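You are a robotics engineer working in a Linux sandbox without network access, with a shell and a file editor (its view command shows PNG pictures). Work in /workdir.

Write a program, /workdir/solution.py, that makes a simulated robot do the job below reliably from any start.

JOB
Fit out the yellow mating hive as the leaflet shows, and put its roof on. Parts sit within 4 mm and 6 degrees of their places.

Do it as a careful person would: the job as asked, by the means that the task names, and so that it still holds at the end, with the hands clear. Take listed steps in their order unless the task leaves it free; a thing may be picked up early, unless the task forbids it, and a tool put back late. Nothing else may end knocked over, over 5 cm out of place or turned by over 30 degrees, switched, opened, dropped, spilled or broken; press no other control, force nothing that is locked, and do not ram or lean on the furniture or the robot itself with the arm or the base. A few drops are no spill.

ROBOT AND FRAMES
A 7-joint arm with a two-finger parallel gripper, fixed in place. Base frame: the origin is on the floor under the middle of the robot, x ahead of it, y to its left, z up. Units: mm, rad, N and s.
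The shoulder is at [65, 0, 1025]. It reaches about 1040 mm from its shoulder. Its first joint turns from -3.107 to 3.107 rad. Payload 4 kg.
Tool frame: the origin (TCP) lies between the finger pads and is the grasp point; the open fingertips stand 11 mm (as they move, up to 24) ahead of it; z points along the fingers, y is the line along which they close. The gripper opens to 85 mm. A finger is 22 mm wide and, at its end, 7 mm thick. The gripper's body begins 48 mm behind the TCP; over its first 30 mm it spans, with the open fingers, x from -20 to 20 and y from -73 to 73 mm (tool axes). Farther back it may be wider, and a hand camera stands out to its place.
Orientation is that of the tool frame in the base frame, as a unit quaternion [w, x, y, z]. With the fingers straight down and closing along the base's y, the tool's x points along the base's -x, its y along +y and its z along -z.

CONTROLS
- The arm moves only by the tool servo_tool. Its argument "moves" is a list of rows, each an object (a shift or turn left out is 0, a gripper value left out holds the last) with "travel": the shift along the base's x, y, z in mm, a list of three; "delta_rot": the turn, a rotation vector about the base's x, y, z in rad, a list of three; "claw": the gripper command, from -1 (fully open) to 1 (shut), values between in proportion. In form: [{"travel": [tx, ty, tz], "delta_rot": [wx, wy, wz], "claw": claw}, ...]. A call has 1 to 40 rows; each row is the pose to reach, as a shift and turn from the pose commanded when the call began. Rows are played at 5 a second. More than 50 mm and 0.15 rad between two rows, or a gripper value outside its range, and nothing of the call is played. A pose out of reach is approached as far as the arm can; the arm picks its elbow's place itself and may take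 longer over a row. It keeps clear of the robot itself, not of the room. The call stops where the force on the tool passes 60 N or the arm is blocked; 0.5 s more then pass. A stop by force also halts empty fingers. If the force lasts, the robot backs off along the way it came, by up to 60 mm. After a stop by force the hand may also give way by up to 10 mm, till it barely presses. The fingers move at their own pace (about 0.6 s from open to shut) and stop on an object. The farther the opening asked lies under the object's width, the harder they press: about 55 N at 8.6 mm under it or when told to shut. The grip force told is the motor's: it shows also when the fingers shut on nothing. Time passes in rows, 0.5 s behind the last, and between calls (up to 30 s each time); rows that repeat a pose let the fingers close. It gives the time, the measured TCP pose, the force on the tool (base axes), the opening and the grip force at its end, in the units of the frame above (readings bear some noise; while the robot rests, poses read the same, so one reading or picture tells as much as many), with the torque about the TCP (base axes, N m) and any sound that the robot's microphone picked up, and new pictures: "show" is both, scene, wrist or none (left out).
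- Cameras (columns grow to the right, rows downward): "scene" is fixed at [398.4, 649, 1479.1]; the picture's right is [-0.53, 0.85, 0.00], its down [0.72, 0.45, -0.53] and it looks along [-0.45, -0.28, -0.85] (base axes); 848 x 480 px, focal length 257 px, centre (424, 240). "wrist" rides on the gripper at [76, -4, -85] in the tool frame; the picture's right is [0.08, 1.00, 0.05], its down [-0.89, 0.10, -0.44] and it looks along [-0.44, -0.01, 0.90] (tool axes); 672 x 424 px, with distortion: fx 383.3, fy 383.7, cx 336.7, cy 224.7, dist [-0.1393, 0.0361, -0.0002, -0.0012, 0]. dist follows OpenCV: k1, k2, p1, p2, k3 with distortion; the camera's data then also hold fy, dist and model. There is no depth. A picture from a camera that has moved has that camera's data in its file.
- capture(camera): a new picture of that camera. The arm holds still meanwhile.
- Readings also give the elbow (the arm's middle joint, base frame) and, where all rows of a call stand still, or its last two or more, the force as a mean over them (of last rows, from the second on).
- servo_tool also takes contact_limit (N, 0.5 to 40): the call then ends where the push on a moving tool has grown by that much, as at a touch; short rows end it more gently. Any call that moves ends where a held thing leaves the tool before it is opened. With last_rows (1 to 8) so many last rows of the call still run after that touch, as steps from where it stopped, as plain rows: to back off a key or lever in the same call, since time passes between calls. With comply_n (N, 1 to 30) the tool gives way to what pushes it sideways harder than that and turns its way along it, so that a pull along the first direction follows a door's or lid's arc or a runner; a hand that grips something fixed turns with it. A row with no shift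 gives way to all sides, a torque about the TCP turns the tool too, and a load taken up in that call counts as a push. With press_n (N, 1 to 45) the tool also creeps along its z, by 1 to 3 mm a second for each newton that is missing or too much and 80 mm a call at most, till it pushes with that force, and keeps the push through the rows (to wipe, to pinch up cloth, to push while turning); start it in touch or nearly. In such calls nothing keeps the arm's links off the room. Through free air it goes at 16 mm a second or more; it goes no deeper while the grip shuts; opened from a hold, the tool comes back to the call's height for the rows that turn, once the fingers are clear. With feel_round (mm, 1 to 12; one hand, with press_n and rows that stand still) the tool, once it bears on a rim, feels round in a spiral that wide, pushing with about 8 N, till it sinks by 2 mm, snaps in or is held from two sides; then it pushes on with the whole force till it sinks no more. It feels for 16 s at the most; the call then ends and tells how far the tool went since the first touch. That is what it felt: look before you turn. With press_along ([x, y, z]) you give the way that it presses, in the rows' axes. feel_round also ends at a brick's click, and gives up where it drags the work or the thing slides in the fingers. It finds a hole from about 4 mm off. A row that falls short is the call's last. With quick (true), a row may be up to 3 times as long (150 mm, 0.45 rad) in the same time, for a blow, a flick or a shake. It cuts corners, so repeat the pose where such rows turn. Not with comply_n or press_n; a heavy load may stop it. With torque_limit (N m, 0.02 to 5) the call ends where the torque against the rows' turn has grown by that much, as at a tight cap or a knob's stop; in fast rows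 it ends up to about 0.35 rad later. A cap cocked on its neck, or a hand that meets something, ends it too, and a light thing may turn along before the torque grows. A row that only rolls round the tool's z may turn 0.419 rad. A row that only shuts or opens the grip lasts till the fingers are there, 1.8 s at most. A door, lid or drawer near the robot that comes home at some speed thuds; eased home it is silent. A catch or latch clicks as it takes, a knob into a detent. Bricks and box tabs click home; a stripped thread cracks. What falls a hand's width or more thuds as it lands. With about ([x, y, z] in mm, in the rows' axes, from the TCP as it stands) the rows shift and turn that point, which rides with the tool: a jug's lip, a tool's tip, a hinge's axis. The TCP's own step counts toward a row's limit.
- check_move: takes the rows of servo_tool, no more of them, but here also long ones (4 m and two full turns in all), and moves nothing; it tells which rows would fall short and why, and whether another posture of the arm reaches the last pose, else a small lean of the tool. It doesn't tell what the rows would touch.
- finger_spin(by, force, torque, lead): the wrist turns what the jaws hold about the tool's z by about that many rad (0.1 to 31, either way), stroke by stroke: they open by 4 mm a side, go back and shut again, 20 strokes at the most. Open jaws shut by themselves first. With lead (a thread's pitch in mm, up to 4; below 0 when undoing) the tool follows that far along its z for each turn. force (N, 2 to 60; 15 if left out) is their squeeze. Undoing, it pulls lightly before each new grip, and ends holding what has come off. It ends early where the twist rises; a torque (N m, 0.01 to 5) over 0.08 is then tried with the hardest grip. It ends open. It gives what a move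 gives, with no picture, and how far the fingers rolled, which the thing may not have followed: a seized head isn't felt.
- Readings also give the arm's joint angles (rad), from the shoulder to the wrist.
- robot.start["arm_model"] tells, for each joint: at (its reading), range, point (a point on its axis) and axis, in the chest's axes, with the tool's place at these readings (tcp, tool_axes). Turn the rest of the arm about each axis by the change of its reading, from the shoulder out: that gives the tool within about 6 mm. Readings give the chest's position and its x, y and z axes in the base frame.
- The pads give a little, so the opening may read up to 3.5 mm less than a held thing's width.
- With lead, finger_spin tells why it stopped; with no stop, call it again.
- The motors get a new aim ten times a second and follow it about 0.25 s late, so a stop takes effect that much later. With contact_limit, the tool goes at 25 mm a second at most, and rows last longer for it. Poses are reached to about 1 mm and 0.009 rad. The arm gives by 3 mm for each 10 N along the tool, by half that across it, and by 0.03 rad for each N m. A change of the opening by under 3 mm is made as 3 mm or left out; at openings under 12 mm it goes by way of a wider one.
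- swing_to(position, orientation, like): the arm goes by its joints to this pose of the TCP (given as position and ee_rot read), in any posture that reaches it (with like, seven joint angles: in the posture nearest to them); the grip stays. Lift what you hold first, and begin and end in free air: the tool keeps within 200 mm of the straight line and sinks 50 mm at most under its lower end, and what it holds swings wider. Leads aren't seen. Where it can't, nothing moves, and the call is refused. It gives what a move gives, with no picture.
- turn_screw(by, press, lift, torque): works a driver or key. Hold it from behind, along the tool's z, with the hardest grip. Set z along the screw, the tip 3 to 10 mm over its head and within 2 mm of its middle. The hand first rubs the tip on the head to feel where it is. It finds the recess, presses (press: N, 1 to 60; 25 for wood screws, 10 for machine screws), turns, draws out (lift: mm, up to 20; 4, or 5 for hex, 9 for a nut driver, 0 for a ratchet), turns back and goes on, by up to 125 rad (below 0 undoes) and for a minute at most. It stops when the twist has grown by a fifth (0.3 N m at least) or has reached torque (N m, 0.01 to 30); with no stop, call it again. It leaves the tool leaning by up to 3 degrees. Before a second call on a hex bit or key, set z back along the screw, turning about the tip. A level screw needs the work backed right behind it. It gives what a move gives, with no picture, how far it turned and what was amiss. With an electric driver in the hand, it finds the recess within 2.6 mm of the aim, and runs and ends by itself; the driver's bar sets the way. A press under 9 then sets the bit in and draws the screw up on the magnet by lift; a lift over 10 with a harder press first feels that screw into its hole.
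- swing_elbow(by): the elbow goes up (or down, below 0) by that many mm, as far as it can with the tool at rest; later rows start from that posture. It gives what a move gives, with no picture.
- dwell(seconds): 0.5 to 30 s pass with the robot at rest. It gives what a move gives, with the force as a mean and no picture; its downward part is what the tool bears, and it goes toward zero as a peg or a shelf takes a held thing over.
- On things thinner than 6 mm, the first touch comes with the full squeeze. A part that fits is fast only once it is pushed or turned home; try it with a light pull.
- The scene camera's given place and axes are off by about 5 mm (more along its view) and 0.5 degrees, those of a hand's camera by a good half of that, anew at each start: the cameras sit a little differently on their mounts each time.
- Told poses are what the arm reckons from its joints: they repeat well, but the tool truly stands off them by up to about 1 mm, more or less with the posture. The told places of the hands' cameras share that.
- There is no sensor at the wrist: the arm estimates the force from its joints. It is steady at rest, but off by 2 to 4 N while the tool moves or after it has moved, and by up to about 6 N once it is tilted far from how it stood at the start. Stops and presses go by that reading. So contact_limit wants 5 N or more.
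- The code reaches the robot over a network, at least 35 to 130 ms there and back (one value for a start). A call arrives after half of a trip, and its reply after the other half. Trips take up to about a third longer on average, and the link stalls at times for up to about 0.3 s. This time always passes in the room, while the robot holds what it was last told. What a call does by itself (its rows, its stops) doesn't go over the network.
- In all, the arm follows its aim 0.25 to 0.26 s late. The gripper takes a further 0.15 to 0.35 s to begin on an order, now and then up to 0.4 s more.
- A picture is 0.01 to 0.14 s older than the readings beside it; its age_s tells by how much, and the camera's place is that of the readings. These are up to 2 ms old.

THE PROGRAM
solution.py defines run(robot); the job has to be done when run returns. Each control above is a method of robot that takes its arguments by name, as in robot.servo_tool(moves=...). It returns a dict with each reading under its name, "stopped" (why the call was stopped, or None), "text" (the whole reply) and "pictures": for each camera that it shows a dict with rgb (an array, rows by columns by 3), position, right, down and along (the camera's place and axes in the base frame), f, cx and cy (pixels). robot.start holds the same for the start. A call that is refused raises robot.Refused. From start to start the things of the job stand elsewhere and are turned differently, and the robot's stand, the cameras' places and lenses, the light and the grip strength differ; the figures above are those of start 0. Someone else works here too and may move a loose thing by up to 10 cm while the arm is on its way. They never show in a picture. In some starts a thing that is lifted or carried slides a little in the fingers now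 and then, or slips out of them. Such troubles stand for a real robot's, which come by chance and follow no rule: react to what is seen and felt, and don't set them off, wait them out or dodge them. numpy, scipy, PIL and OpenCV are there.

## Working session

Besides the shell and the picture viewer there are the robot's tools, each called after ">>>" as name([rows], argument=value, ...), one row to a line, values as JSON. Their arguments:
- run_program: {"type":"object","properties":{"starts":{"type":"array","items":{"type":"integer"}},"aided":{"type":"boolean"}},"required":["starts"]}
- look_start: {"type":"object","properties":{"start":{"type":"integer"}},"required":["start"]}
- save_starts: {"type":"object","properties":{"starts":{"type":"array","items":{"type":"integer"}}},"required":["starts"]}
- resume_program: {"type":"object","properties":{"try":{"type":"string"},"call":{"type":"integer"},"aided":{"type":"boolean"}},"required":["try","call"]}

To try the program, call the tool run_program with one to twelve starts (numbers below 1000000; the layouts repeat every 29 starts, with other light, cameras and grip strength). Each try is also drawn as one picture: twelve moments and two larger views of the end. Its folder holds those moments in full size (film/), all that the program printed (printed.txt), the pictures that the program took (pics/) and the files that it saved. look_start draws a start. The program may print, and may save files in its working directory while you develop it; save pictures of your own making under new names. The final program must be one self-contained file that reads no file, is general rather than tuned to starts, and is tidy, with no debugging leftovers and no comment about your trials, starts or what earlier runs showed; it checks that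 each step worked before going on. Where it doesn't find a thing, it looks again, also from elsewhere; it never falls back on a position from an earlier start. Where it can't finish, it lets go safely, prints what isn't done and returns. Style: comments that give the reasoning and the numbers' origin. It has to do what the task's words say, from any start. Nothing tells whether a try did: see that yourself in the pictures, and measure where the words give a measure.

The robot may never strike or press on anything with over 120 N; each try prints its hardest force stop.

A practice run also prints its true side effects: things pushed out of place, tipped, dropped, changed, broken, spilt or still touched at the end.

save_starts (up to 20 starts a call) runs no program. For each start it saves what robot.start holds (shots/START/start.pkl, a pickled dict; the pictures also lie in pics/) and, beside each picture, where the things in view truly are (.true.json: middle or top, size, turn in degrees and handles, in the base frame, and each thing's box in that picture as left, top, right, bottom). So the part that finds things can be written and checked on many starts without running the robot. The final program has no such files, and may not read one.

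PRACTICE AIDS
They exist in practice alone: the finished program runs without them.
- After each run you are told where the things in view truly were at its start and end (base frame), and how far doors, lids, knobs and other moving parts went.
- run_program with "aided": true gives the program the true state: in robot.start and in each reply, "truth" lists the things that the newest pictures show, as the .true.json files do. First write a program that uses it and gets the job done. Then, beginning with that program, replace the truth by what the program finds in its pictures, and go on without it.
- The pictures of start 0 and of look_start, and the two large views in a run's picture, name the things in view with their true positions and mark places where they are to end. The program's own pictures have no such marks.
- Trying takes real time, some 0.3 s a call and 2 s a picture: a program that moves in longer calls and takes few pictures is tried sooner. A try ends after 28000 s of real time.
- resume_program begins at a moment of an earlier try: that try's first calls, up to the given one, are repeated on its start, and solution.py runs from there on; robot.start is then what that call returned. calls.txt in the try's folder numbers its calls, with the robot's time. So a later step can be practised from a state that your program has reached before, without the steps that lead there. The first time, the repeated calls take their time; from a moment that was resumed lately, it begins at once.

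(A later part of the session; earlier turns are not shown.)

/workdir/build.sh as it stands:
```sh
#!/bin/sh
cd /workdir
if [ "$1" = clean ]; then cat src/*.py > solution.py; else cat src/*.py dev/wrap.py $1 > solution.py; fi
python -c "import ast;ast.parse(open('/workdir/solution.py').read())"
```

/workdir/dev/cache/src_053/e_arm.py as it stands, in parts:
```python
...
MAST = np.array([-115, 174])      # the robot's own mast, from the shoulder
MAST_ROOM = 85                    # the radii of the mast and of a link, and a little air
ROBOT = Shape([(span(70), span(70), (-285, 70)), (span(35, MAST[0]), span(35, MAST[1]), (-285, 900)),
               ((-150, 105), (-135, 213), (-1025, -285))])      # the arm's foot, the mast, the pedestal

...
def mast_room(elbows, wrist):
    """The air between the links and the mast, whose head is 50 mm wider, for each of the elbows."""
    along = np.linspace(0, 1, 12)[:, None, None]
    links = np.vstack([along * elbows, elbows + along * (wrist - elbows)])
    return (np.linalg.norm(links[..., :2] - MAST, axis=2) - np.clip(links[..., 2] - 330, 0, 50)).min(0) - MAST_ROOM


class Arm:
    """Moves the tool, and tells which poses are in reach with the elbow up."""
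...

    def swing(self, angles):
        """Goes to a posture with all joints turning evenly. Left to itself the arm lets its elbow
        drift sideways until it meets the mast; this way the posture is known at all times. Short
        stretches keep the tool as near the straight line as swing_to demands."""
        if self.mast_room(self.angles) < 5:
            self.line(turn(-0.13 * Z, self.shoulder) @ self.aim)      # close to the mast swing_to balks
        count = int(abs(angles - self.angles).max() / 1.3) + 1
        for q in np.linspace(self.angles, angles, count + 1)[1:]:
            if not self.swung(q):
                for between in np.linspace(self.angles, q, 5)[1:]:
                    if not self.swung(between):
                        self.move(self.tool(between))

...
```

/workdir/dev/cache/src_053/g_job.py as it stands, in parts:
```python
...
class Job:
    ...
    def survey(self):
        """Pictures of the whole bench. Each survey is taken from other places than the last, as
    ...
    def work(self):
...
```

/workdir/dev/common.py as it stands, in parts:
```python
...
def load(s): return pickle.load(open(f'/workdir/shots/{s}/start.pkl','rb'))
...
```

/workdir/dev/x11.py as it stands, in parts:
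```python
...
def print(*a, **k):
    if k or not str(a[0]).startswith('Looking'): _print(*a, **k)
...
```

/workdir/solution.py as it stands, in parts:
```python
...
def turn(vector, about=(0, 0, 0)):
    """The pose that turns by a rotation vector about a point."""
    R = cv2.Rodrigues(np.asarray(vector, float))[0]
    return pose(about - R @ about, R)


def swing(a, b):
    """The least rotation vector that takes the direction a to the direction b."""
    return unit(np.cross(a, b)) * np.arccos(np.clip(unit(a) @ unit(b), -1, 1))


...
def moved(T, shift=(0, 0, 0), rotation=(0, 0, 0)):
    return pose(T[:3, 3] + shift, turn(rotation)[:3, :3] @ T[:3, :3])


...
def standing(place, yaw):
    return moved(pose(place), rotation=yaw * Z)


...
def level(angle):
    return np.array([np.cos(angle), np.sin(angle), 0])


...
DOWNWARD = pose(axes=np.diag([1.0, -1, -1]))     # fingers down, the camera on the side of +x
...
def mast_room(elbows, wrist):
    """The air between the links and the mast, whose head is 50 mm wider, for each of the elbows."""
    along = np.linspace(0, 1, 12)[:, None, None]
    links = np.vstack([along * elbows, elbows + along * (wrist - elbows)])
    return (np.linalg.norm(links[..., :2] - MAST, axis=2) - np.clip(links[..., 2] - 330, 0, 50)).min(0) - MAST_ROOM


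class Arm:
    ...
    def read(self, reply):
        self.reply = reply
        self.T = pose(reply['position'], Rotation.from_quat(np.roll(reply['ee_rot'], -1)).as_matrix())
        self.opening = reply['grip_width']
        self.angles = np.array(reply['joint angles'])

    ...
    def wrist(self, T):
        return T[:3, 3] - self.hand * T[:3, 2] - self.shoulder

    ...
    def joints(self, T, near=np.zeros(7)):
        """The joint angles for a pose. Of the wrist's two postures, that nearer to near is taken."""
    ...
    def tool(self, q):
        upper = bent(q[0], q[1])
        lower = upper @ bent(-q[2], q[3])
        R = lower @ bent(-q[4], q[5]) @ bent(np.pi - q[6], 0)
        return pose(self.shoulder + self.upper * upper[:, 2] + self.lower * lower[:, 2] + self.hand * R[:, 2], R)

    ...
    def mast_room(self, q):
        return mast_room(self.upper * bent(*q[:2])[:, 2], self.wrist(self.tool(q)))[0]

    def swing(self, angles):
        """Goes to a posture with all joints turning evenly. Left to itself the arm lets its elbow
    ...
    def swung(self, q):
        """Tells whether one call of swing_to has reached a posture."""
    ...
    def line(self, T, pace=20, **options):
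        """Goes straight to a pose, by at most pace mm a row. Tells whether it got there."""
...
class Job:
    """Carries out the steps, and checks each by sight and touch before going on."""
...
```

>>> run_program(starts=[87], aided=true)

```text
start 87: the program ran to its end; ended at 0 s after 6 calls; force stops 0; side effects: none; picture: runs/055_start87/film.png
truly, at the start (base frame, mm): hive body middle [354.0, 497.0, 800.0], turned -60.0 degrees; wax frame middle [110.0, 611.0, 808.0], turned 155.0 degrees; wax frame middle [158.0, 589.0, 808.0], turned 155.0 degrees; wax frame middle [206.0, 567.0, 808.0], turned 155.0 degrees; queen excluder middle [137.0, 821.0, 796.0], turned -35.0 degrees; entrance slide middle [-55.0, 610.0, 747.0], turned 52.0 degrees; fondant feeder middle [688.0, 114.0, 788.0], turned -15.0 degrees; crown board middle [518.0, 184.0, 753.0], turned 140.0 degrees; hive roof middle [609.0, 362.0, 769.0], turned -38.0 degrees
truly, at the end (base frame, mm): hive body middle [354.0, 497.0, 800.0], turned -60.0 degrees; wax frame middle [110.0, 611.0, 808.0], turned 155.0 degrees; wax frame middle [158.0, 589.0, 808.0], turned 155.0 degrees; wax frame middle [206.0, 567.0, 808.0], turned 155.0 degrees; queen excluder middle [137.0, 821.0, 796.0], turned -35.0 degrees; entrance slide middle [-55.0, 610.0, 747.0], turned 52.0 degrees; fondant feeder middle [688.0, 114.0, 788.0], turned -15.0 degrees; crown board middle [518.0, 184.0, 753.0], turned 140.0 degrees; hive roof middle [609.0, 362.0, 769.0], turned -38.0 degrees
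0 1 refused it found no way there; nothing moved
0 -1 refused it found no way there; nothing moved
1 1 refused it found no way there; nothing moved
1 -1 refused it found no way there; nothing moved
2 1 refused it found no way there; nothing moved
2 -1 refused it found no way there; nothing moved
```

```bash
cd /workdir && python - <<'P'
import pickle,glob,numpy as np,cv2
ims=[]
for n in (111,38):
    d=sorted(glob.glob('runs/*_start%d'%n))
    for x in d:
        try: s=pickle.load(open(x+'/start.pickle','rb'))
        except Exception: continue
        if s['time']==0: break
    p=s['pictures']['scene']; im=p['rgb'][...,::-1].copy()
    K=4; im=cv2.resize(im,None,fx=K,fy=K,interpolation=cv2.INTER_CUBIC)
    def pr(P):
        v=np.array(P,float)-p['position']; z=v@p['along']; return (int(K*(p['cx']+p['f']*(v@p['right'])/z)),int(K*(p['cy']+p['f']*(v@p['down'])/z)))
    for z in range(1200,1700,50):
        c=pr((-50,174,z)); cv2.circle(im,c,2,(0,0,255),-1); cv2.putText(im,str(z),(c[0]-130,c[1]+4),0,0.45,(0,0,255),1)
    c=pr((-50,174,1400)); x0=max(c[0]-300,0); y0=max(c[1]-350,0)
    ims.append(im[y0:y0+600,x0:x0+600]); print(p['f'],c)
cv2.imwrite('v/a.png',np.hstack(ims))
P
```

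```text
361.4 (683, 220)
323.4 (-539, 748)
```

View /workdir/v/a.png

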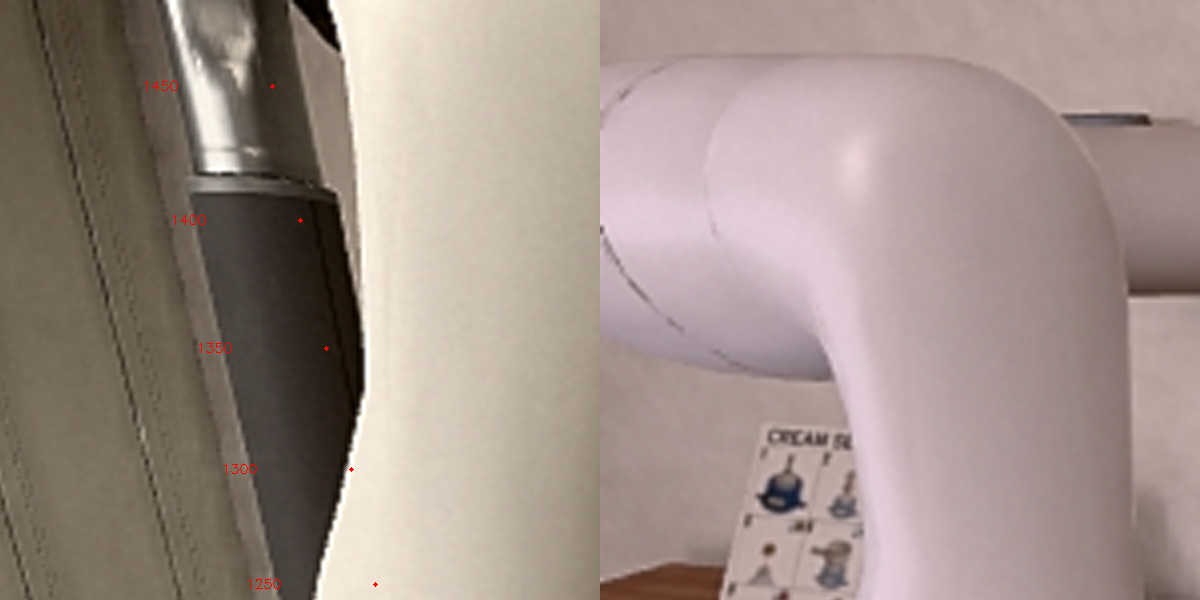

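```bash
cd /workdir && cat > dev/m1.py <<'P'

def run(robot):
    j = Job(robot); a = j.arm
    def P(tag):
        t = a.reply['text']
        print(tag, a.reply['elbow'], (a.wrist(a.T) + a.shoulder).round(), a.reply['force'], 'room %.0f' % a.mast_room(a.angles), [l[-6:] for l in t.split('\n') if 'lean' in l or 'touch' in l])
    P('start')
    a.line(moved(a.aim, -40 * Z)); P('down')
    for i in range(8):
        a.line(turn(-0.06 * Z, a.shoulder) @ a.aim); P('step')
    # look back at the mast
    T = standing(a.shoulder + 520 * level(0.3) + 150 * Z, 0.3) @ DOWNWARD
    a.swing(a.joints(T, a.angles)); P('out')
    for tilt in (0.6, 1.0, 1.3, 1.6):
        q = a.angles.copy(); q[:] = (0.3, 0.9, 0, 0.5 + 0 * tilt, 0, 1.7, q[6])
        q[1] = 0.95; q[3] = 0.4; q[5] = 2.0; q[4] = 0
        q[4] = tilt * 1.1
        a.swung(q); P('tilt')
        p = robot.capture(camera='wrist')['pictures']['wrist']; print(np.round(p['position']), np.round(p['along'], 2))
        cv2.imwrite('head%.1f.png' % tilt, p['rgb'][..., ::-1])
P
cat src/*.py dev/m1.py > solution.py; python - <<'P'
import pickle,numpy as np
G={}; exec(open('/workdir/solution.py').read(),G)
class R: pass
r=R(); r.start=pickle.load(open('/workdir/runs/053_start145/start.pickle','rb'))
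j=G['Job'](r); a=j.arm
T=G['standing'](a.shoulder + 520 * G['level'](0.3) + 150 * G['Z'], 0.3) @ G['DOWNWARD']
q=a.joints(T,a.angles); print(q,a.limits)
for t in (-1.7,-1.1,0,0.66,1.1,1.43,1.76):
    q[:6]=0.3,0.95,0,0.4,t,2.0
    C=a.tool(q)@j.plan.mount; h=G['apply'](G['inverse'](C),[-50,174,1480.])
    print(t,a.tool(q)[:3,3].round(),C[:3,2].round(2),(h[:2]/h[2]).round(2),h[2].round())
P
```

```text
[ 3.00000000e-01  5.57857611e-01 -8.87385019e-17  6.80817414e-01
  4.96909562e-17  1.90291763e+00 -2.99386324e-17] [3.05433 2.19911 3.05433 2.53073 3.05433 2.04204 3.05433]
-1.7 [ 470.  419. 1346.] [-0.93  0.35 -0.14] [-0.57  0.8 ] 486.0
-1.1 [ 513.  403. 1186.] [-0.83  0.29 -0.48] [-0.96  1.48] 368.0
0 [ 619.  173. 1036.] [-0.6  -0.23 -0.76] [-1.1   4.72] 171.0
0.66 [ 658.    4. 1093.] [-0.53 -0.59 -0.61] [0.24 5.9 ] 144.0
1.1 [ 661.  -77. 1186.] [-0.53 -0.75 -0.4 ] [1.02 4.6 ] 177.0
1.43 [ 651. -109. 1272.] [-0.55 -0.8  -0.21] [1.2  3.36] 225.0
1.76 [ 631. -113. 1362.] [-0.6  -0.8  -0.02] [1.14 2.36] 286.0
```

```bash
cd /workdir && python - <<'P'
import pickle,numpy as np
G={}; exec(open('/workdir/solution.py').read(),G)
class R: pass
r=R(); r.start=pickle.load(open('/workdir/runs/053_start145/start.pickle','rb'))
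j=G['Job'](r); a=j.arm
for t in (-1.7,-2.1,-2.5,-2.9):
  for s in (-0.6,0,0.6):
    q=np.array([-0.2,0.95,0,0.8,t,2.0,s])
    C=a.tool(q)@j.plan.mount; h=G['apply'](G['inverse'](C),[-20,200,1480.])
    print(t,s,a.tool(q)[:3,3].round(),C[:3,2].round(2),(h[:2]/h[2]).round(2),h[2].round())
P
```

```text
-1.7 -0.6 [ 636.  168. 1272.] [-0.55  0.72  0.44] [0.47 0.78] 580.0
-1.7 0 [ 636.  168. 1272.] [-0.64  0.75  0.17] [-0.2   0.86] 589.0
-1.7 0.6 [ 636.  168. 1272.] [-0.57  0.81 -0.09] [-0.94  0.74] 493.0
-2.1 -0.6 [ 648.  129. 1376.] [-0.54  0.55  0.64] [0.58 0.68] 575.0
-2.1 0 [ 648.  129. 1376.] [-0.61  0.68  0.4 ] [-0.05  0.81] 607.0
-2.1 0.6 [ 648.  129. 1376.] [-0.52  0.83  0.19] [-0.73  0.73] 534.0
-2.5 -0.6 [ 647.   53. 1458.] [-0.57  0.31  0.76] [0.74 0.65] 549.0
-2.5 0 [ 647.   53. 1458.] [-0.61  0.53  0.59] [0.09 0.82] 605.0
-2.5 0.6 [ 647.   53. 1458.] [-0.49  0.74  0.46] [-0.58  0.79] 553.0
-2.9 -0.6 [ 636.  -48. 1505.] [-0.62  0.05  0.79] [0.95 0.69] 504.0
-2.9 0 [ 636.  -48. 1505.] [-0.63  0.32  0.71] [0.23 0.91] 582.0
-2.9 0.6 [ 636.  -48. 1505.] [-0.49  0.56  0.67] [-0.49  0.92] 548.0
```

```bash
cd /workdir && python - <<'P'
import pickle,numpy as np
G={}; exec(open('/workdir/solution.py').read(),G)
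class R: pass
r=R(); r.start=pickle.load(open('/workdir/runs/053_start145/start.pickle','rb'))
j=G['Job'](r); a=j.arm
rng=np.random.default_rng(0); q0=np.array([0.3,0.56,0,0.68,0,1.9,0]); out=[]
for i in range(60000):
    q=np.array([rng.uniform(-1,0.5),rng.uniform(0.5,1.3),rng.uniform(-1.6,1.6),rng.uniform(0.4,1.5),rng.uniform(-1.6,1.6),rng.uniform(1.4,1.95),rng.uniform(-1,1)])
    T=a.tool(q); C=T@j.plan.mount; h=G['apply'](G['inverse'](C),[-20,200,1480.]); u=h[:2]/h[2]
    if h[2]>400 and abs(u[0])<0.3 and -0.3<u[1]<0.05 and T[2,3]>1150 and np.linalg.norm((T[:3,3]-a.shoulder)[:2])>330: out.append((np.linalg.norm(q-q0),q.round(2).tolist(),T[:3,3].round(),u.round(2),h[2].round()))
out.sort(key=lambda o:o[0])
for o in out[:4]: print(o)
P
```

```text
(np.float64(1.856840336736767), [0.35, 1.2, -1.36, 1.26, -0.91, 1.85, 0.16], array([ 168.,  377., 1300.]), array([-0.23, -0.02]), np.float64(406.0))
(np.float64(1.8754295357026336), [0.19, 1.04, -1.14, 1.12, -1.24, 1.94, -0.5], array([ 282.,  366., 1374.]), array([0.25, 0.01]), np.float64(449.0))
(np.float64(1.8839404928074899), [-0.02, 1.28, -1.35, 1.32, -0.8, 1.89, 0.23], array([ 289.,  295., 1249.]), array([-0.23, -0.15]), np.float64(478.0))
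(np.float64(1.9493301398948102), [-0.04, 1.12, -1.4, 1.34, -0.95, 1.77, -0.24], array([ 262.,  316., 1335.]), array([0.  , 0.03]), np.float64(446.0))
```

```bash
cd /workdir && cat > dev/m1.py <<'P'

def run(robot):
    j = Job(robot); a = j.arm
    def P(tag):
        t = a.reply['text']
        print(tag, a.reply['elbow'], (a.wrist(a.T) + a.shoulder).round(), a.reply['force'], 'room %.0f' % a.mast_room(a.angles), [l[-6:] for l in t.split('\n') if 'lean' in l or 'touch' in l])
    P('start')
    a.line(moved(a.aim, -40 * Z)); P('down')
    for i in range(8):
        a.line(turn(-0.06 * Z, a.shoulder) @ a.aim); P('step')
    T = standing(a.shoulder + 520 * level(0.3) + 150 * Z, 0.3) @ DOWNWARD
    a.swing(a.joints(T, a.angles)); P('out')
    for i, q0 in enumerate((-0.04, -0.5, -0.9)):
        a.swing(np.array([q0, 1.12, -1.4, 1.34, -0.95, 1.77 - 0.1 * i, -0.24])); P('tilt')
        p = robot.capture(camera='wrist')['pictures']['wrist']; print(np.round(p['position']), np.round(p['along'], 2))
        cv2.imwrite('head%d.png' % i, p['rgb'][..., ::-1])
P
cat src/*.py dev/m1.py > solution.py
```

```text
(no output)
```

>>> run_program(starts=[145], aided=true)

```text
start 145: the program ran to its end; ended at 26 s after 22 calls; force stops 0; side effects: none; picture: runs/056_start145/film.png
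truly, at the start (base frame, mm): hive body middle [354.0, 497.0, 800.0], turned -60.0 degrees; wax frame middle [109.0, 611.0, 808.0], turned 155.0 degrees; wax frame middle [158.0, 589.0, 808.0], turned 155.0 degrees; wax frame middle [206.0, 567.0, 808.0], turned 155.0 degrees; queen excluder middle [137.0, 821.0, 796.0], turned -35.0 degrees; entrance slide middle [-56.0, 610.0, 747.0], turned 53.0 degrees; fondant feeder middle [688.0, 114.0, 788.0], turned -15.0 degrees; crown board middle [518.0, 184.0, 753.0], turned 140.0 degrees; hive roof middle [609.0, 362.0, 769.0], turned -38.0 degrees; frame stand middle [158.0, 589.0, 794.0], turned -25.0 degrees
truly, at the end (base frame, mm): hive body middle [354.0, 497.0, 800.0], turned -60.0 degrees; wax frame middle [109.0, 611.0, 808.0], turned 155.0 degrees; wax frame middle [158.0, 589.0, 808.0], turned 155.0 degrees; wax frame middle [206.0, 567.0, 808.0], turned 155.0 degrees; queen excluder middle [137.0, 821.0, 796.0], turned -35.0 degrees; entrance slide middle [-56.0, 610.0, 747.0], turned 53.0 degrees; fondant feeder middle [688.0, 114.0, 788.0], turned -15.0 degrees; crown board middle [518.0, 184.0, 753.0], turned 140.0 degrees; hive roof middle [609.0, 362.0, 769.0], turned -38.0 degrees
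start [61.0, 73.0, 1439.0] [  -9.  376. 1393.] [0.0, 0.0, 0.0] room -47 []
down [60.9, 82.0, 1438.1] [  -9.  376. 1352.] [-0.4, 1.9, 2.4] room -46 []
step [64.2, 81.1, 1438.0] [  15.  380. 1353.] [-1.6, 2.3, 1.3] room -36 []
step [67.0, 79.8, 1437.8] [  37.  382. 1353.] [-1.6, 1.5, 1.5] room -25 []
step [71.1, 80.1, 1437.9] [  60.  382. 1352.] [-1.0, 1.4, 1.1] room -15 []
step [74.1, 78.9, 1438.0] [  83.  382. 1353.] [-2.4, 2.2, 2.1] room -7 []
step [77.0, 78.0, 1438.2] [ 105.  380. 1353.] [-0.8, 1.0, 1.0] room 2 []
step [81.1, 78.1, 1438.0] [ 129.  377. 1353.] [-0.6, 1.9, 1.7] room 11 []
step [83.9, 76.0, 1437.9] [ 150.  372. 1353.] [-2.0, 1.0, 0.8] room 18 []
step [87.1, 74.0, 1438.1] [ 175.  364. 1353.] [-1.6, 2.7, 1.8] room 26 []
out [274.1, 60.0, 1382.1] [ 556.  154. 1484.] [-0.7, 2.7, 1.1] room 124 []
tilt [438.1, -15.0, 1209.1] [ 538.  282. 1193.] [1.2, 5.0, -6.4] room 124 []
[ 341.  384. 1286.] [-0.82 -0.37  0.44]
tilt [393.1, -181.1, 1208.9] [ 614.   42. 1193.] [0.9, 5.1, -4.6] room 124 []
[ 502.  233. 1283.] [-0.88  0.12  0.46]
tilt [295.1, -296.1, 1208.9] [ 586. -178. 1194.] [-1.1, 6.1, -3.4] room 124 []
[ 581.   46. 1279.] [-0.7   0.53  0.48]
```

```bash
cd /workdir && python -c "
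import cv2,numpy as np,glob
f=sorted(glob.glob('runs/056_start145/head*.png')); print(f)
cv2.imwrite('v/a.png',np.hstack([cv2.imread(x) for x in f]))"; ls runs/056_start145/pics
```

```text
['runs/056_start145/head0.png', 'runs/056_start145/head1.png', 'runs/056_start145/head2.png']
000_scene.json
000_scene.png
000_wrist.json
000_wrist.png
022_wrist.json
022_wrist.png
024_wrist.json
024_wrist.png
026_wrist.json
026_wrist.png
```

View /workdir/v/a.png

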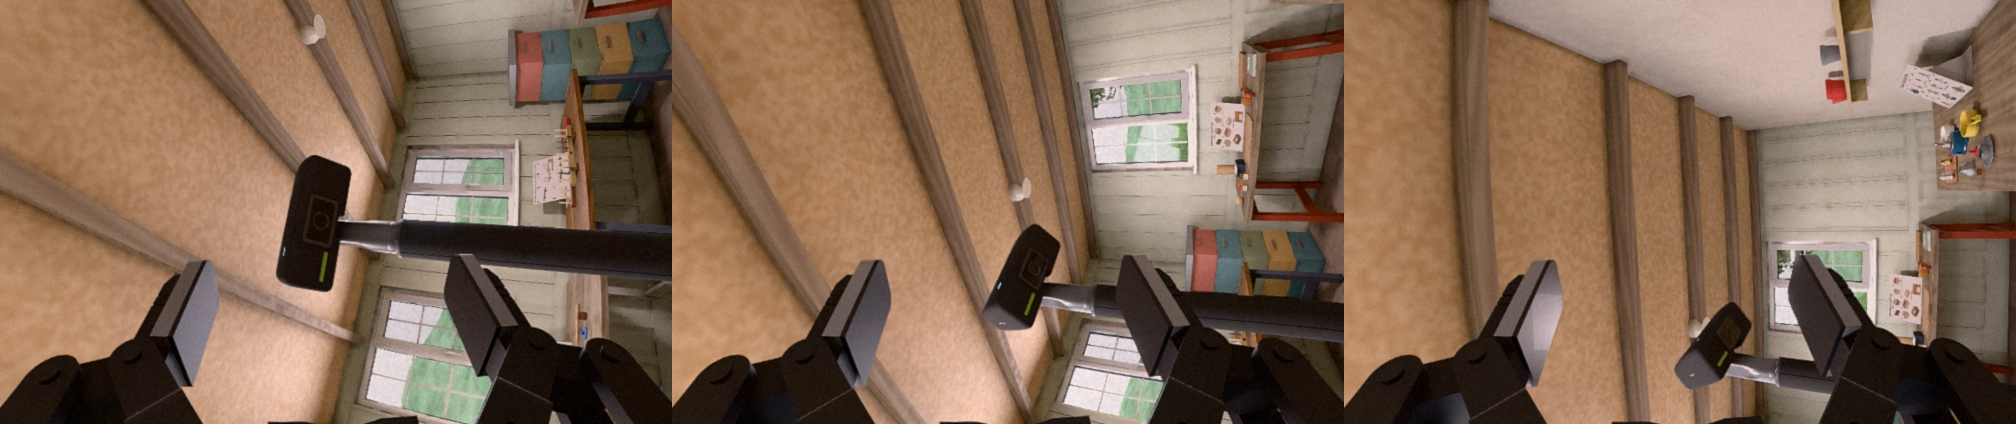

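```bash
cd /workdir && sed -n 150,400p src/g_job.py
```

```text
            block, (0, y, SLOT_FLOOR), SLOT_TOP - SLOT_FLOOR, 13, (1, 0.5), drop=6, yaws=(yaw, yaw + np.pi))]

    def stopovers(self, part):
        """The stages by which a part may go, the last one first. The slide is turned over by standing
        it up with a slight lean: let go, it tips onto its knob and can then be gripped from behind."""
        tipping = self.plan.clearings(part, [turn(0.08 * X)]) if part.kind == 'slide' else []
        clearings = self.plan.clearings(part)
        return self.slots(part), clearings, clearings, tipping, tipping and clearings

    def haul(self, plate, seats):
        """Drags a plate that cannot be gripped a stretch toward the bench's edge."""
        plan, slide = self.plan, self.scene.all('slide')[0]
        haul = Haul(plan, plate, seats)
        if slide.found and haul.sweeps(slide) and sum(thing is slide for thing, _ in plan.tried) < 3:
            if self.carry(slide, [], [[seat for seat in plan.clearings(slide) if not haul.sweeps(slide.at(seat.T))]]):
                return
        self.drag(plate, haul.next_leg(), STRADDLE)

    def drag(self, part, poses, opening):
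        """Sets the fingertips on a part, draws it along the tool's poses, and finds it again."""
        arm = self.arm
        arm.grip(opening)
        self.travel(moved(poses[0], 20 * Z))
        arm.line(moved(poses[0], -8 * Z), 1, contact_limit=TOUCH)
        # With 10 N on them the fingertips hold the part better than the bench does.
        offset = pose(difference(poses[0], arm.aim)[0])
        arm.play([offset @ T for A, B in zip(poses[:1] + poses, poses) for T in waypoints(A, B, 3)],
                 press_n=10, press_along=[0, 0, -1], contact_limit=30)
        part.T, arm.aim = arm.T @ inverse(poses[0]) @ part.T, arm.T
        arm.line(moved(arm.aim, 30 * Z), 5)
        arm.aim = arm.T
        self.rise()
        arm.grip(WIDEST)
        self.seek(part)

    def take(self, part, grip, views):
        """Grips a part and lifts it clear."""
        arm, plan, scooping = self.arm, self.plan, grip.scoop is not None
        goal = entered(part, Seat(None, part.T), grip).T @ grip.T
        opening = plan.opening(part, goal, grip.width)[0]
        arm.grip(opening)
        self.scene.refit(part, views + [self.picture_from(goal @ pose(-BACK_OFF * Z))])
        self.origin = entered(part, plan.present_seat(part), grip)
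        goal = self.origin.T @ grip.T
        arm.move(goal @ pose(-0.7 * BACK_OFF * Z), contact_limit=BUMP)
        if arm.line(goal, 3, contact_limit=TOUCH) and scooping:
            arm.line(moved(goal, self.origin.aside), 3, contact_limit=BUMP)
        goal = moved(goal, scooping * self.origin.aside)
        short = np.linalg.norm(difference(arm.T, goal)[0])
        if short < 3:
            arm.grip(0)
        # The pads give by up to 3.5 mm, and a skewed part turns square to them.
        if short >= 3 or not (-4.5 if grip.firm else -11) < arm.opening - grip.width < 2:
            felt = f'stopped {short:.0f} mm short of' if short >= 3 else f'shut to {arm.opening} mm on'
            self.withdraw(opening)
            raise Trouble(f'the fingers {felt} the {part.kind}')
        # The pads have centred and squared the part; its other three freedoms stay as they were.
        shift, rotation = difference(pose(), inverse(goal) @ arm.T)
        self.taken = grip.T @ moved(pose(), shift * (1, 0, 1), rotation * Y)
        plan.held, plan.grip = part, grip._replace(T=self.taken)
        if self.origin.aside.any() and not scooping:
            arm.move(moved(arm.aim, self.origin.aside), contact_limit=BUMP)
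        arm.move(moved(arm.aim, (self.origin.depth + HOVER) * Z), contact_limit=25)

    def check_hold(self, view):
        """Measures how the part sits in the fingers. If it slides at all, it is mostly downward, as
        it is turned now or was on its way. Where the picture tells nothing, the last measure stands."""
        plan, tool = self.plan, self.arm.T
        T = tool @ inverse(self.taken)
        up = T[:3, :3] @ self.origin.T[2, :3]
        ups = unit(np.linspace(Z, up, 1 if up[2] > 0.9 else 4))
        trials = [(moved(T, -sink * up), (SETTLING, TAKING, SETTLING), 0.045 * np.sqrt(sink))
                  for sink, up in [(0, Z), *itertools.product((3, 5, 7, 10, 13), ups)]]
        trials += [(start, (SETTLING, SLIDING, SETTLING), 0.25) for start in (plan.held.T, moved(T, -7 * Z))]
        best_fit(plan.held, [view], trials, tool @ pose(12 * Z))
        if support(outlines([view], plan.held)) > SURE:
            plan.grip = plan.grip._replace(T=inverse(plan.held.T) @ tool)

    def put(self, seat):
        """Lowers the held part into a seat until it bears there, and lets go. Where it is caught
        on the way, it is lifted a little, looked at again and tried a little to one side."""
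        arm, plan, part = self.arm, self.plan, self.plan.held
        wide = part.kind in ('crown board', 'roof')       # these hide the hive below them

        def over(height, offset=(0, 0)):
            return moved(seat_pose(seat) @ pose((*offset, 0)) @ plan.grip.T, height * Z)

        def look():
            if seat.holder:
                self.check_hold(self.picture())
                if not wide:
                    self.scene.refit(seat.holder, [self.view])

        if wide and seat.holder:      # a last look on the way, as someone may have moved the hive
            if shows(self.picture_from(plan.lookout(over(0), seat.holder, self.view)), seat.holder) < 0.45:
                self.scene.refit(seat.holder, [self.view])
        aside = (0, -4 if part.kind == 'slide' and seat.holder is self.hive else 0)    # off the wall
        self.travel(plan.above(over(seat.depth + HOVER, aside)))
        look()
        height = seat.depth
        arm.hoist(over(height + 8, aside))
        # A lid that has slid in the fingers feels just like one on the rim. As it can rest there,
        # it is let go after a few tries, and the look that follows tells which it was.
        offsets = np.clip(FEELING * seat.play, -7, 7)
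        for count, offset in enumerate([*offsets[:6], offsets[0]] if wide else offsets):
            look()
            if arm.line(over(height + 4, offset), 2, contact_limit=TOUCH):
                arm.line(over(-12, offset), 2, contact_limit=TOUCH)
            height = arm.T[2, 3] - over(0)[2, 3]
            if height < -10:
                raise Trouble(f'nothing bears the {part.kind} at its place')
            if height < seat.home or wide and count == 6 and height < seat.depth + 10:
                part.T = seat_pose(seat)
                return self.withdraw(min(plan.opening(part, arm.T, plan.grip.width)[0], arm.opening + 11))
            arm.move(moved(arm.aim, 7 * Z), 3)
        raise Trouble(f'the {part.kind} stops {height:.0f} mm above its place')

    def withdraw(self, opening):
        """Opens the fingers as far as given, and takes them out along their axis."""
        self.plan.held = None
        self.arm.grip(opening)
        self.arm.line(self.arm.aim @ pose(-BACK_OFF * Z), contact_limit=BUMP)
        self.rise()
        self.arm.grip(WIDEST)

    def put_back(self):
        """Sets a held part down where it came from, or else in another free place, or else on
        whatever is below it. One that has slipped out is thought to lie under the hand."""
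        arm, plan, part = self.arm, self.plan, self.plan.held
        if not part:
            return
        seats = [seat for seat in plan.clearings(part) + self.slots(part)
                 if plan.merit(part, seat, plan.grip) > -np.inf]
        for seat in [self.origin, *seats[:2], None][int(self.origin.aside.any()):]:
            with contextlib.suppress(Trouble):
                arm.grip(0)
                part.T = arm.T @ inverse(plan.grip.T)
                fall = (self.scene.table - part.heights.min()) * Z
                if arm.opening < plan.grip.width / 2:
                    plan.held, part.T, part.found = None, moved(part.T, fall), False
                elif seat:
                    self.put(seat)
                else:
                    arm.line(moved(arm.aim, fall), contact_limit=TOUCH)
                    part.T = arm.T @ inverse(plan.grip.T)
                    self.withdraw(arm.opening + 11)
            if not plan.held:
                return
        raise Trouble(f'the {part.kind} cannot be set down')

    def inspect(self, thing, twist):
        """Looks at a thing from two sides, and at the hive if the thing is on it. If it does not
        show, it is looked at from two other sides. Gives the views."""
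        fitted = thing.gap(self.hive) < 2
        T = (self.hive if fitted else thing).T
        front = -1.3 * T[:3, 1] * (1, 1, 0) * (thing.kind in ('slide', 'roof'))      # from there the entrance shows
        for turned, least in ((twist, SURE), (twist + 0.7, FAINT + 0.05)):
            views = [self.look_at(thing, 1.3 * Z + apply(turn(s * turned * Z), front + s * level(yaw_of(T))))
                     for s in SIDES]
            with contextlib.suppress(Trouble):
                if fitted:
                    self.scene.refit(self.hive, views, least)
                if self.scene.refit(thing, views, least):
                    if thing.kind == 'slide' and thing.T[2, 2] < 0.9:
                        self.scene.find_knob(thing, views)
                    return views
        thing.found = False
        raise Trouble(f'the {thing.kind} was not found')

    def carry(self, part, views, stages):
        """Moves a part to a seat of the earliest stage that it can reach. Tells whether there was one."""
        grip, seat = self.plan.choose(part, stages)
        if grip:
            if seat.holder and not (seat.holder is self.hive and seat.holder.found):
                self.inspect(seat.holder, 0)      # it may be out of view once the part is held
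            self.plan.tried.append((part, grip))
            self.take(part, grip, views)
            self.put(seat)
        return bool(grip)

    def install(self, kind, seats):
        """Gets a part into one of its seats, and ends only when it has been seen there."""
        plan, failed = self.plan, []

        def turn_of(part):
            """A part that has reached the hive comes first, and one that lies under another last."""
            return plan.hindrance(part) > 3, part.gap(self.hive) > 2, failed.count(part), misfit(part, seats)

        part = trouble = None
        for _ in range(MOVES):
            try:
                if trouble:
                    self.take_stock(kind, [seat_pose(seats[0])])
                part = min((thing for thing in self.scene.loose if thing.kind == kind), key=turn_of)
                if trouble and failed.count(part) % 4 == 3:      # its pose may be wrong although it fits
                    self.seek(part)
                views = self.inspect(part, -0.4 * (len(failed) % 3 == 2))
                if misfit(part, seats) < 0.9:
                    part.holder = self.hive
                    return
                if kind == 'excluder':
                    if not self.carry(part, views, [seats]):
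                        self.haul(part, seats)
                elif not self.carry(part, views, [seats, *self.stopovers(part)]):
                    self.drag(part, plan.way_out(part), PINCH)
                trouble = None
            except (Trouble, self.robot.Refused) as met:
                if len(failed) == SETBACKS:
                    raise
                print(f'Looking again, as {met}.')
                trouble, failed = met, failed + [part]
        raise Trouble(f'the {kind} could not be brought to its place')

    def stand_clear(self):
        self.put_back()
        self.travel(self.plan.above(self.arm.aim, 120))

    def work(self):
        for tries_left in range(len(VANTAGES))[::-1]:
            try:
                self.measure()
                break
            except Trouble as met:
                if not tries_left:
                    raise
                print(f'Looking again, as {met}.')
        # The height under which a part counts as home lies well below the lowest edge that could
        # catch it: the top of its guides, its notch or the rim.
        in_hive = functools.partial(self.seats, self.hive)
        self.install('excluder', in_hive((GROOVE, 0, FLOOR), RIM - FLOOR, home=22, play=(1, 1.5)))
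        self.install('feeder', in_hive((FEEDER_BAY, 0, FLOOR), RIM - FLOOR, home=15, play=(2, 2)))
        for x in NOTCHES:
            self.install('frame', in_hive((x, 0, NOTCH - LUGS), RIM - NOTCH + LUGS, home=8.3, play=(1, 1), drop=7))
        self.install('slide', in_hive((ENTRANCE, -WALL - GUIDE_GAP / 2, FLOOR), GUIDE_TOP - FLOOR,
                                      home=18, play=(1.5, 0.8), drop=8, yaws=[0]))      # the knob points outward
        self.install('crown board', in_hive((0, 0, LEDGE), RIM - LEDGE, home=2.3, play=(1.5, 1.5)))
        self.install('roof', in_hive((0, 0, RIM - EAVES), EAVES, home=5, play=(1.5, 1.5)))


def run(robot):
    job = Job(robot)
    try:
        job.work()
        print('The hive is fitted out and has its roof on.')
    except Exception as trouble:      # whatever has gone wrong, a held part still has to be set down
        fitted = [thing.kind for thing in job.scene.things if thing.holder]
        print(f'Not done, as {trouble}. Still to be fitted: {", ".join(ORDER[len(fitted):])}.')
    try:
        job.stand_clear()
    except (Trouble, robot.Refused) as trouble:
        print(f'The hand could not be parked, as {trouble}.')
```

```bash
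cd /workdir && python - <<'P'
import re
p='src/e_arm.py'; s=open(p).read()
s=s.replace("""MAST_ROOM = 85                    # the radii of the mast and of a link, and a little air
""","""MAST_ROOM = 85                    # the radii of the mast and of a link, and a little air
UNDER_HEAD = 330                  # up to this height over the shoulder a link passes under the mast's head
""")
s=s.replace("""    return (np.linalg.norm(links[..., :2] - MAST, axis=2) - np.clip(links[..., 2] - 330, 0, 50)).min(0) - MAST_ROOM
""","""    overhang = np.clip(links[..., 2] - UNDER_HEAD, 0, 50)
    return (np.linalg.norm(links[..., :2] - MAST, axis=2) - overhang).min(0) - MAST_ROOM
""")
s=s.replace('''    def swing(self, angles):
        """Goes to a posture with all''','''    def leave_mast(self):
        """A forearm that lies under the mast's head would brush it on the way out, so it ducks first."""
        if self.mast_room(self.angles) < 0:
            self.line(moved(self.aim, min(UNDER_HEAD - self.wrist(self.aim)[2], 0) * Z))
            self.line(turn(-0.45 * Z, self.shoulder) @ self.aim)

    def swing(self, angles):
        """Goes to a posture with all''')
open(p,'w').write(s)
p='src/g_job.py'; s=open(p).read()
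s=s.replace("""    def work(self):
        for tries_left""","""    def work(self):
        self.arm.leave_mast()
        for tries_left""")
open(p,'w').write(s)
P
cat > dev/m1.py <<'P'

def run(robot):
    j = Job(robot); a = j.arm
    old = Arm.read
    def read(s, r):
        old(s, r); print('%.0f' % s.mast_room(s.angles), *[l for l in r['text'].split('\n') if 'lean' in l or 'reach' in l], r['stopped'] or '', end=' ')
    Arm.read = read
    a.leave_mast(); j.survey()
P
cat src/*.py dev/m1.py > solution.py
```

```text
(no output)
```

>>> run_program(starts=[145,0,140,82,150,81,66,108], aided=true)

```text
start 145: the program ran to its end; ended at 22 s after 14 calls; force stops 0; side effects: none; picture: runs/057_start145/film.png
truly, at the start (base frame, mm): hive body middle [354.0, 497.0, 800.0], turned -60.0 degrees; wax frame middle [109.0, 611.0, 808.0], turned 155.0 degrees; wax frame middle [158.0, 589.0, 808.0], turned 155.0 degrees; wax frame middle [206.0, 567.0, 808.0], turned 155.0 degrees; queen excluder middle [137.0, 821.0, 796.0], turned -35.0 degrees; entrance slide middle [-56.0, 610.0, 747.0], turned 53.0 degrees; fondant feeder middle [688.0, 114.0, 788.0], turned -15.0 degrees; crown board middle [518.0, 184.0, 753.0], turned 140.0 degrees; hive roof middle [609.0, 362.0, 769.0], turned -38.0 degrees; frame stand middle [158.0, 589.0, 794.0], turned -25.0 degrees
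truly, at the end (base frame, mm): hive body middle [354.0, 497.0, 800.0], turned -60.0 degrees; wax frame middle [109.0, 611.0, 808.0], turned 155.0 degrees; wax frame middle [158.0, 589.0, 808.0], turned 155.0 degrees; wax frame middle [206.0, 567.0, 808.0], turned 155.0 degrees; queen excluder middle [137.0, 821.0, 796.0], turned -35.0 degrees; entrance slide middle [-56.0, 610.0, 747.0], turned 53.0 degrees; fondant feeder middle [688.0, 114.0, 788.0], turned -15.0 degrees; crown board middle [518.0, 184.0, 753.0], turned 140.0 degrees; hive roof middle [609.0, 362.0, 769.0], turned -38.0 degrees
-46  22  52  36  10  52  74  43  40

start 0: the program ran to its end; ended at 22 s after 14 calls; force stops 0; side effects: none; picture: runs/057_start0/film.png
truly, at the start (base frame, mm): hive body middle [354.0, 497.0, 800.0], turned -60.0 degrees; wax frame middle [109.0, 611.0, 808.0], turned 155.0 degrees; wax frame middle [158.0, 589.0, 808.0], turned 155.0 degrees; wax frame middle [206.0, 567.0, 808.0], turned 155.0 degrees; queen excluder middle [137.0, 821.0, 796.0], turned -35.0 degrees; entrance slide middle [-52.0, 607.0, 747.0], turned 53.0 degrees; fondant feeder middle [688.0, 114.0, 788.0], turned -15.0 degrees; crown board middle [518.0, 184.0, 753.0], turned 140.0 degrees; hive roof middle [609.0, 362.0, 769.0], turned -38.0 degrees; frame stand middle [158.0, 589.0, 794.0], turned -25.0 degrees
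truly, at the end (base frame, mm): hive body middle [354.0, 497.0, 800.0], turned -60.0 degrees; wax frame middle [109.0, 611.0, 808.0], turned 155.0 degrees; wax frame middle [158.0, 589.0, 808.0], turned 155.0 degrees; wax frame middle [206.0, 567.0, 808.0], turned 155.0 degrees; queen excluder middle [137.0, 821.0, 796.0], turned -35.0 degrees; entrance slide middle [-52.0, 607.0, 747.0], turned 53.0 degrees; fondant feeder middle [688.0, 114.0, 788.0], turned -15.0 degrees; crown board middle [518.0, 184.0, 753.0], turned 140.0 degrees; hive roof middle [609.0, 362.0, 769.0], turned -38.0 degrees
-45  24  52  37  5  43  74  49  21

start 140: the program ran to its end; ended at 21 s after 14 calls; force stops 0; side effects: none; picture: runs/057_start140/film.png
truly, at the start (base frame, mm): hive body middle [422.0, 496.0, 785.0], turned 149.0 degrees; wax frame middle [77.0, 581.0, 792.0], turned 150.0 degrees; wax frame middle [122.0, 555.0, 792.0], turned 150.0 degrees; wax frame middle [167.0, 529.0, 792.0], turned 150.0 degrees; queen excluder middle [11.0, 658.0, 781.0], turned -32.0 degrees; entrance slide middle [269.0, 417.0, 733.0], turned 92.0 degrees; fondant feeder middle [592.0, 134.0, 773.0], turned -144.0 degrees; crown board middle [440.0, 265.0, 739.0], turned -51.0 degrees; hive roof middle [669.0, 364.0, 755.0], turned -63.0 degrees; frame stand middle [122.0, 555.0, 779.0], turned -30.0 degrees; slotted block middle [-11.0, 625.0, 743.0], turned -32.0 degrees
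truly, at the end (base frame, mm): hive body middle [422.0, 496.0, 785.0], turned 149.0 degrees; wax frame middle [77.0, 581.0, 792.0], turned 150.0 degrees; wax frame middle [122.0, 555.0, 792.0], turned 150.0 degrees; wax frame middle [167.0, 529.0, 792.0], turned 150.0 degrees; queen excluder middle [11.0, 658.0, 781.0], turned -32.0 degrees; entrance slide middle [269.0, 417.0, 733.0], turned 92.0 degrees; fondant feeder middle [592.0, 134.0, 773.0], turned -144.0 degrees; crown board middle [440.0, 265.0, 739.0], turned -51.0 degrees; hive roof middle [669.0, 364.0, 755.0], turned -63.0 degrees
-26  45  61  35  3  44  74  51  49

start 82: the program ran to its end; ended at 23 s after 14 calls; force stops 0; side effects: none; picture: runs/057_start82/film.png
truly, at the start (base frame, mm): hive body middle [422.0, 496.0, 785.0], turned 149.0 degrees; wax frame middle [77.0, 581.0, 792.0], turned 150.0 degrees; wax frame middle [122.0, 555.0, 792.0], turned 150.0 degrees; wax frame middle [167.0, 529.0, 792.0], turned 150.0 degrees; queen excluder middle [11.0, 658.0, 781.0], turned -32.0 degrees; entrance slide middle [272.0, 418.0, 733.0], turned 92.0 degrees; fondant feeder middle [592.0, 134.0, 773.0], turned -144.0 degrees; crown board middle [440.0, 265.0, 739.0], turned -51.0 degrees; hive roof middle [669.0, 364.0, 755.0], turned -63.0 degrees; frame stand middle [122.0, 555.0, 779.0], turned -30.0 degrees; slotted block middle [-11.0, 625.0, 743.0], turned -32.0 degrees
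truly, at the end (base frame, mm): hive body middle [422.0, 496.0, 785.0], turned 149.0 degrees; wax frame middle [77.0, 581.0, 792.0], turned 150.0 degrees; wax frame middle [122.0, 555.0, 792.0], turned 150.0 degrees; wax frame middle [167.0, 529.0, 792.0], turned 150.0 degrees; queen excluder middle [11.0, 658.0, 781.0], turned -32.0 degrees; entrance slide middle [272.0, 418.0, 733.0], turned 92.0 degrees; fondant feeder middle [592.0, 134.0, 773.0], turned -144.0 degrees; crown board middle [440.0, 265.0, 739.0], turned -51.0 degrees; hive roof middle [669.0, 364.0, 755.0], turned -63.0 degrees
-27  25  86  35  8  48  74  44  43

start 150: the program ran to its end; ended at 21 s after 14 calls; force stops 0; side effects: none; picture: runs/057_start150/film.png
truly, at the start (base frame, mm): hive body middle [438.0, 539.0, 795.0], turned 24.0 degrees; wax frame middle [100.0, 585.0, 803.0], turned 139.0 degrees; wax frame middle [141.0, 549.0, 803.0], turned 139.0 degrees; wax frame middle [182.0, 513.0, 803.0], turned 139.0 degrees; queen excluder middle [57.0, 722.0, 791.0], turned -48.0 degrees; entrance slide middle [276.0, 607.0, 741.0], turned -91.0 degrees; fondant feeder middle [724.0, 16.0, 783.0], turned 111.0 degrees; crown board middle [496.0, 202.0, 747.0], turned -41.0 degrees; hive roof middle [747.0, 246.0, 764.0], turned -41.0 degrees; frame stand middle [141.0, 549.0, 789.0], turned -41.0 degrees
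truly, at the end (base frame, mm): hive body middle [438.0, 539.0, 795.0], turned 24.0 degrees; wax frame middle [100.0, 585.0, 803.0], turned 139.0 degrees; wax frame middle [141.0, 549.0, 803.0], turned 139.0 degrees; wax frame middle [182.0, 513.0, 803.0], turned 139.0 degrees; queen excluder middle [57.0, 722.0, 791.0], turned -48.0 degrees; entrance slide middle [276.0, 607.0, 741.0], turned -91.0 degrees; fondant feeder middle [724.0, 16.0, 783.0], turned 111.0 degrees; crown board middle [496.0, 202.0, 747.0], turned -41.0 degrees; hive roof middle [747.0, 246.0, 764.0], turned -41.0 degrees
-25  34  49  38  16  53  74  41  45

start 81: the program ran to its end; ended at 24 s after 14 calls; force stops 0; side effects: none; picture: runs/057_start81/film.png
truly, at the start (base frame, mm): hive body middle [451.0, 441.0, 798.0], turned -21.0 degrees; wax frame middle [191.0, 574.0, 806.0], turned 123.0 degrees; wax frame middle [219.0, 531.0, 806.0], turned 123.0 degrees; wax frame middle [247.0, 489.0, 806.0], turned 123.0 degrees; queen excluder middle [125.0, 762.0, 795.0], turned -57.0 degrees; entrance slide middle [307.0, 732.0, 748.0], turned -61.0 degrees; fondant feeder middle [673.0, 23.0, 787.0], turned 60.0 degrees; crown board middle [503.0, 202.0, 753.0], turned -62.0 degrees; hive roof middle [726.0, 265.0, 769.0], turned -37.0 degrees; frame stand middle [219.0, 531.0, 793.0], turned -57.0 degrees
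truly, at the end (base frame, mm): hive body middle [451.0, 441.0, 798.0], turned -21.0 degrees; wax frame middle [191.0, 574.0, 806.0], turned 123.0 degrees; fondant feeder middle [673.0, 23.0, 787.0], turned 60.0 degrees; crown board middle [503.0, 202.0, 753.0], turned -62.0 degrees; hive roof middle [726.0, 265.0, 769.0], turned -37.0 degrees
-20  27  82  41  1  41  72  52  51

start 66: the program ran to its end; ended at 23 s after 14 calls; force stops 0; side effects: none; picture: runs/057_start66/film.png
truly, at the start (base frame, mm): hive body middle [489.0, 439.0, 800.0], turned 151.0 degrees; wax frame middle [254.0, 615.0, 807.0], turned 123.0 degrees; wax frame middle [282.0, 571.0, 807.0], turned 123.0 degrees; wax frame middle [310.0, 528.0, 807.0], turned 123.0 degrees; queen excluder middle [290.0, 742.0, 797.0], turned -64.0 degrees; entrance slide middle [151.0, 773.0, 749.0], turned -142.0 degrees; fondant feeder middle [733.0, -30.0, 789.0], turned -109.0 degrees; crown board middle [526.0, 99.0, 754.0], turned -58.0 degrees; hive roof middle [672.0, 214.0, 770.0], turned -73.0 degrees; frame stand middle [282.0, 571.0, 794.0], turned -57.0 degrees
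truly, at the end (base frame, mm): hive body middle [489.0, 439.0, 800.0], turned 151.0 degrees; wax frame middle [254.0, 615.0, 807.0], turned 123.0 degrees; wax frame middle [282.0, 571.0, 807.0], turned 123.0 degrees; wax frame middle [310.0, 528.0, 807.0], turned 123.0 degrees; queen excluder middle [290.0, 742.0, 797.0], turned -64.0 degrees; entrance slide middle [151.0, 773.0, 749.0], turned -142.0 degrees; fondant feeder middle [733.0, -30.0, 789.0], turned -109.0 degrees; crown board middle [526.0, 99.0, 754.0], turned -58.0 degrees; hive roof middle [672.0, 214.0, 770.0], turned -73.0 degrees
-8  44  66  36  -2  39  73  53  23

start 108: the program ran to its end; ended at 23 s after 14 calls; force stops 0; side effects: none; picture: runs/057_start108/film.png
truly, at the start (base frame, mm): hive body middle [406.0, 349.0, 792.0], turned -122.0 degrees; wax frame middle [171.0, 618.0, 800.0], turned 109.0 degrees; wax frame middle [189.0, 566.0, 800.0], turned 109.0 degrees; wax frame middle [207.0, 515.0, 800.0], turned 109.0 degrees; queen excluder middle [188.0, 777.0, 789.0], turned -45.0 degrees; entrance slide middle [140.0, 843.0, 739.0], turned -10.0 degrees; fondant feeder middle [598.0, -141.0, 781.0], turned 156.0 degrees; crown board middle [482.0, 82.0, 745.0], turned 127.0 degrees; hive roof middle [672.0, 178.0, 761.0], turned -68.0 degrees; frame stand middle [189.0, 566.0, 786.0], turned -71.0 degrees
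truly, at the end (base frame, mm): hive body middle [406.0, 349.0, 792.0], turned -122.0 degrees; wax frame middle [171.0, 618.0, 800.0], turned 109.0 degrees; wax frame middle [189.0, 566.0, 800.0], turned 109.0 degrees; wax frame middle [207.0, 515.0, 800.0], turned 109.0 degrees; queen excluder middle [188.0, 777.0, 789.0], turned -45.0 degrees; entrance slide middle [140.0, 843.0, 739.0], turned -10.0 degrees; fondant feeder middle [598.0, -141.0, 781.0], turned 156.0 degrees; crown board middle [482.0, 82.0, 745.0], turned 127.0 degrees; hive roof middle [672.0, 178.0, 761.0], turned -68.0 degrees
-1  47  62  40  11  51  75  43  45
```

```bash
cd /workdir && cp -r src dev/cache/src_058 && ./build.sh clean && wc -l solution.py && md5sum solution.py && awk 'length>120' solution.py | wc -l; grep -nE "truth|open\(|imwrite|pickle|\.save|import time" solution.py; grep -niE "\bstarts?\b|\bruns?\b|earlier|practice|layout" solution.py | cut -c1-170; python -m pyflakes solution.py 2>&1 | head
```

```text
2070 solution.py
c7c481bf51018b9d032b6ec0b9ddfa1a  solution.py
0
124:            start = lo + (hi - lo) * (i * u + j * v)
129:                point = start + step * (hi - lo) * along
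443:    starts = np.arange(len(A)) * clear.shape[1]
448:        score = blurred[starts + columns].sum(1) * (1 - 0.01 * (steps ** 2).sum(1))     # ties go to short steps
522:        # For each of twelve directions, the distance to the nearest edge that runs about that way.
793:        """The excluder's outline is the same either way up, but not its slots: they run from 12 to
813:        """Starts afresh from the roof, whose plain outline gives a first measure of everything."""
1015:        self.read(robot.start)
1017:        model = robot.start['arm_model']
1018:        chest = pose(robot.start['chest position'], np.array(robot.start['chest axes']).T)
1088:    def plumb_line(self, low, start, end):
1090:        heights = np.linspace(start, end, int(abs(end - start) / 15) + 2)
1152:        start = self.aim
1153:        shift, rotation = difference(start, T)
1155:        for poses in np.array_split(waypoints(start, T, count), (count + 39) // 40):
1158:                    share = difference(start, self.T)[0] @ shift / max(shift @ shift, 1)
1159:                    self.aim = moved(start, share * shift, share * rotation)
1454:        start, end = arm.tool(arm.angles), arm.joints(goal)
1456:            count = int(max(abs(end - arm.angles).max() / 0.45, np.linalg.norm(difference(start, goal)[0]) / 120)) + 2
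1459:                for q, T in zip(np.linspace(arm.angles, end, count)[1:-1], waypoints(start, goal, count - 1)):
1468:            detour = [self.above(moved(T, -inward * level(arm.bearing(T[:3, 3]))), air) for T in (start, goal)]
1597:        self.start = (plan.scene.inset(part.middle) - BRINK) / self.STEP, 0, 0
1603:        shift = self.bench.T[:3, :2] @ (self.start[0] - i, j) * self.STEP
1644:        queue, done = [(0, [self.start], np.inf)], set()
1668:            way = [cell for cell in way[:6] if cell[0] >= min(self.start[0] - 1, 3)]
1696:        self.view = View(robot.start['pictures']['wrist'], [], [])
1892:        trials += [(start, (SETTLING, SLIDING, SETTLING), 0.25) for start in (plan.held.T, moved(T, -7 * Z))]
2059:def run(robot):
python3.13: No module named pyflakes
```

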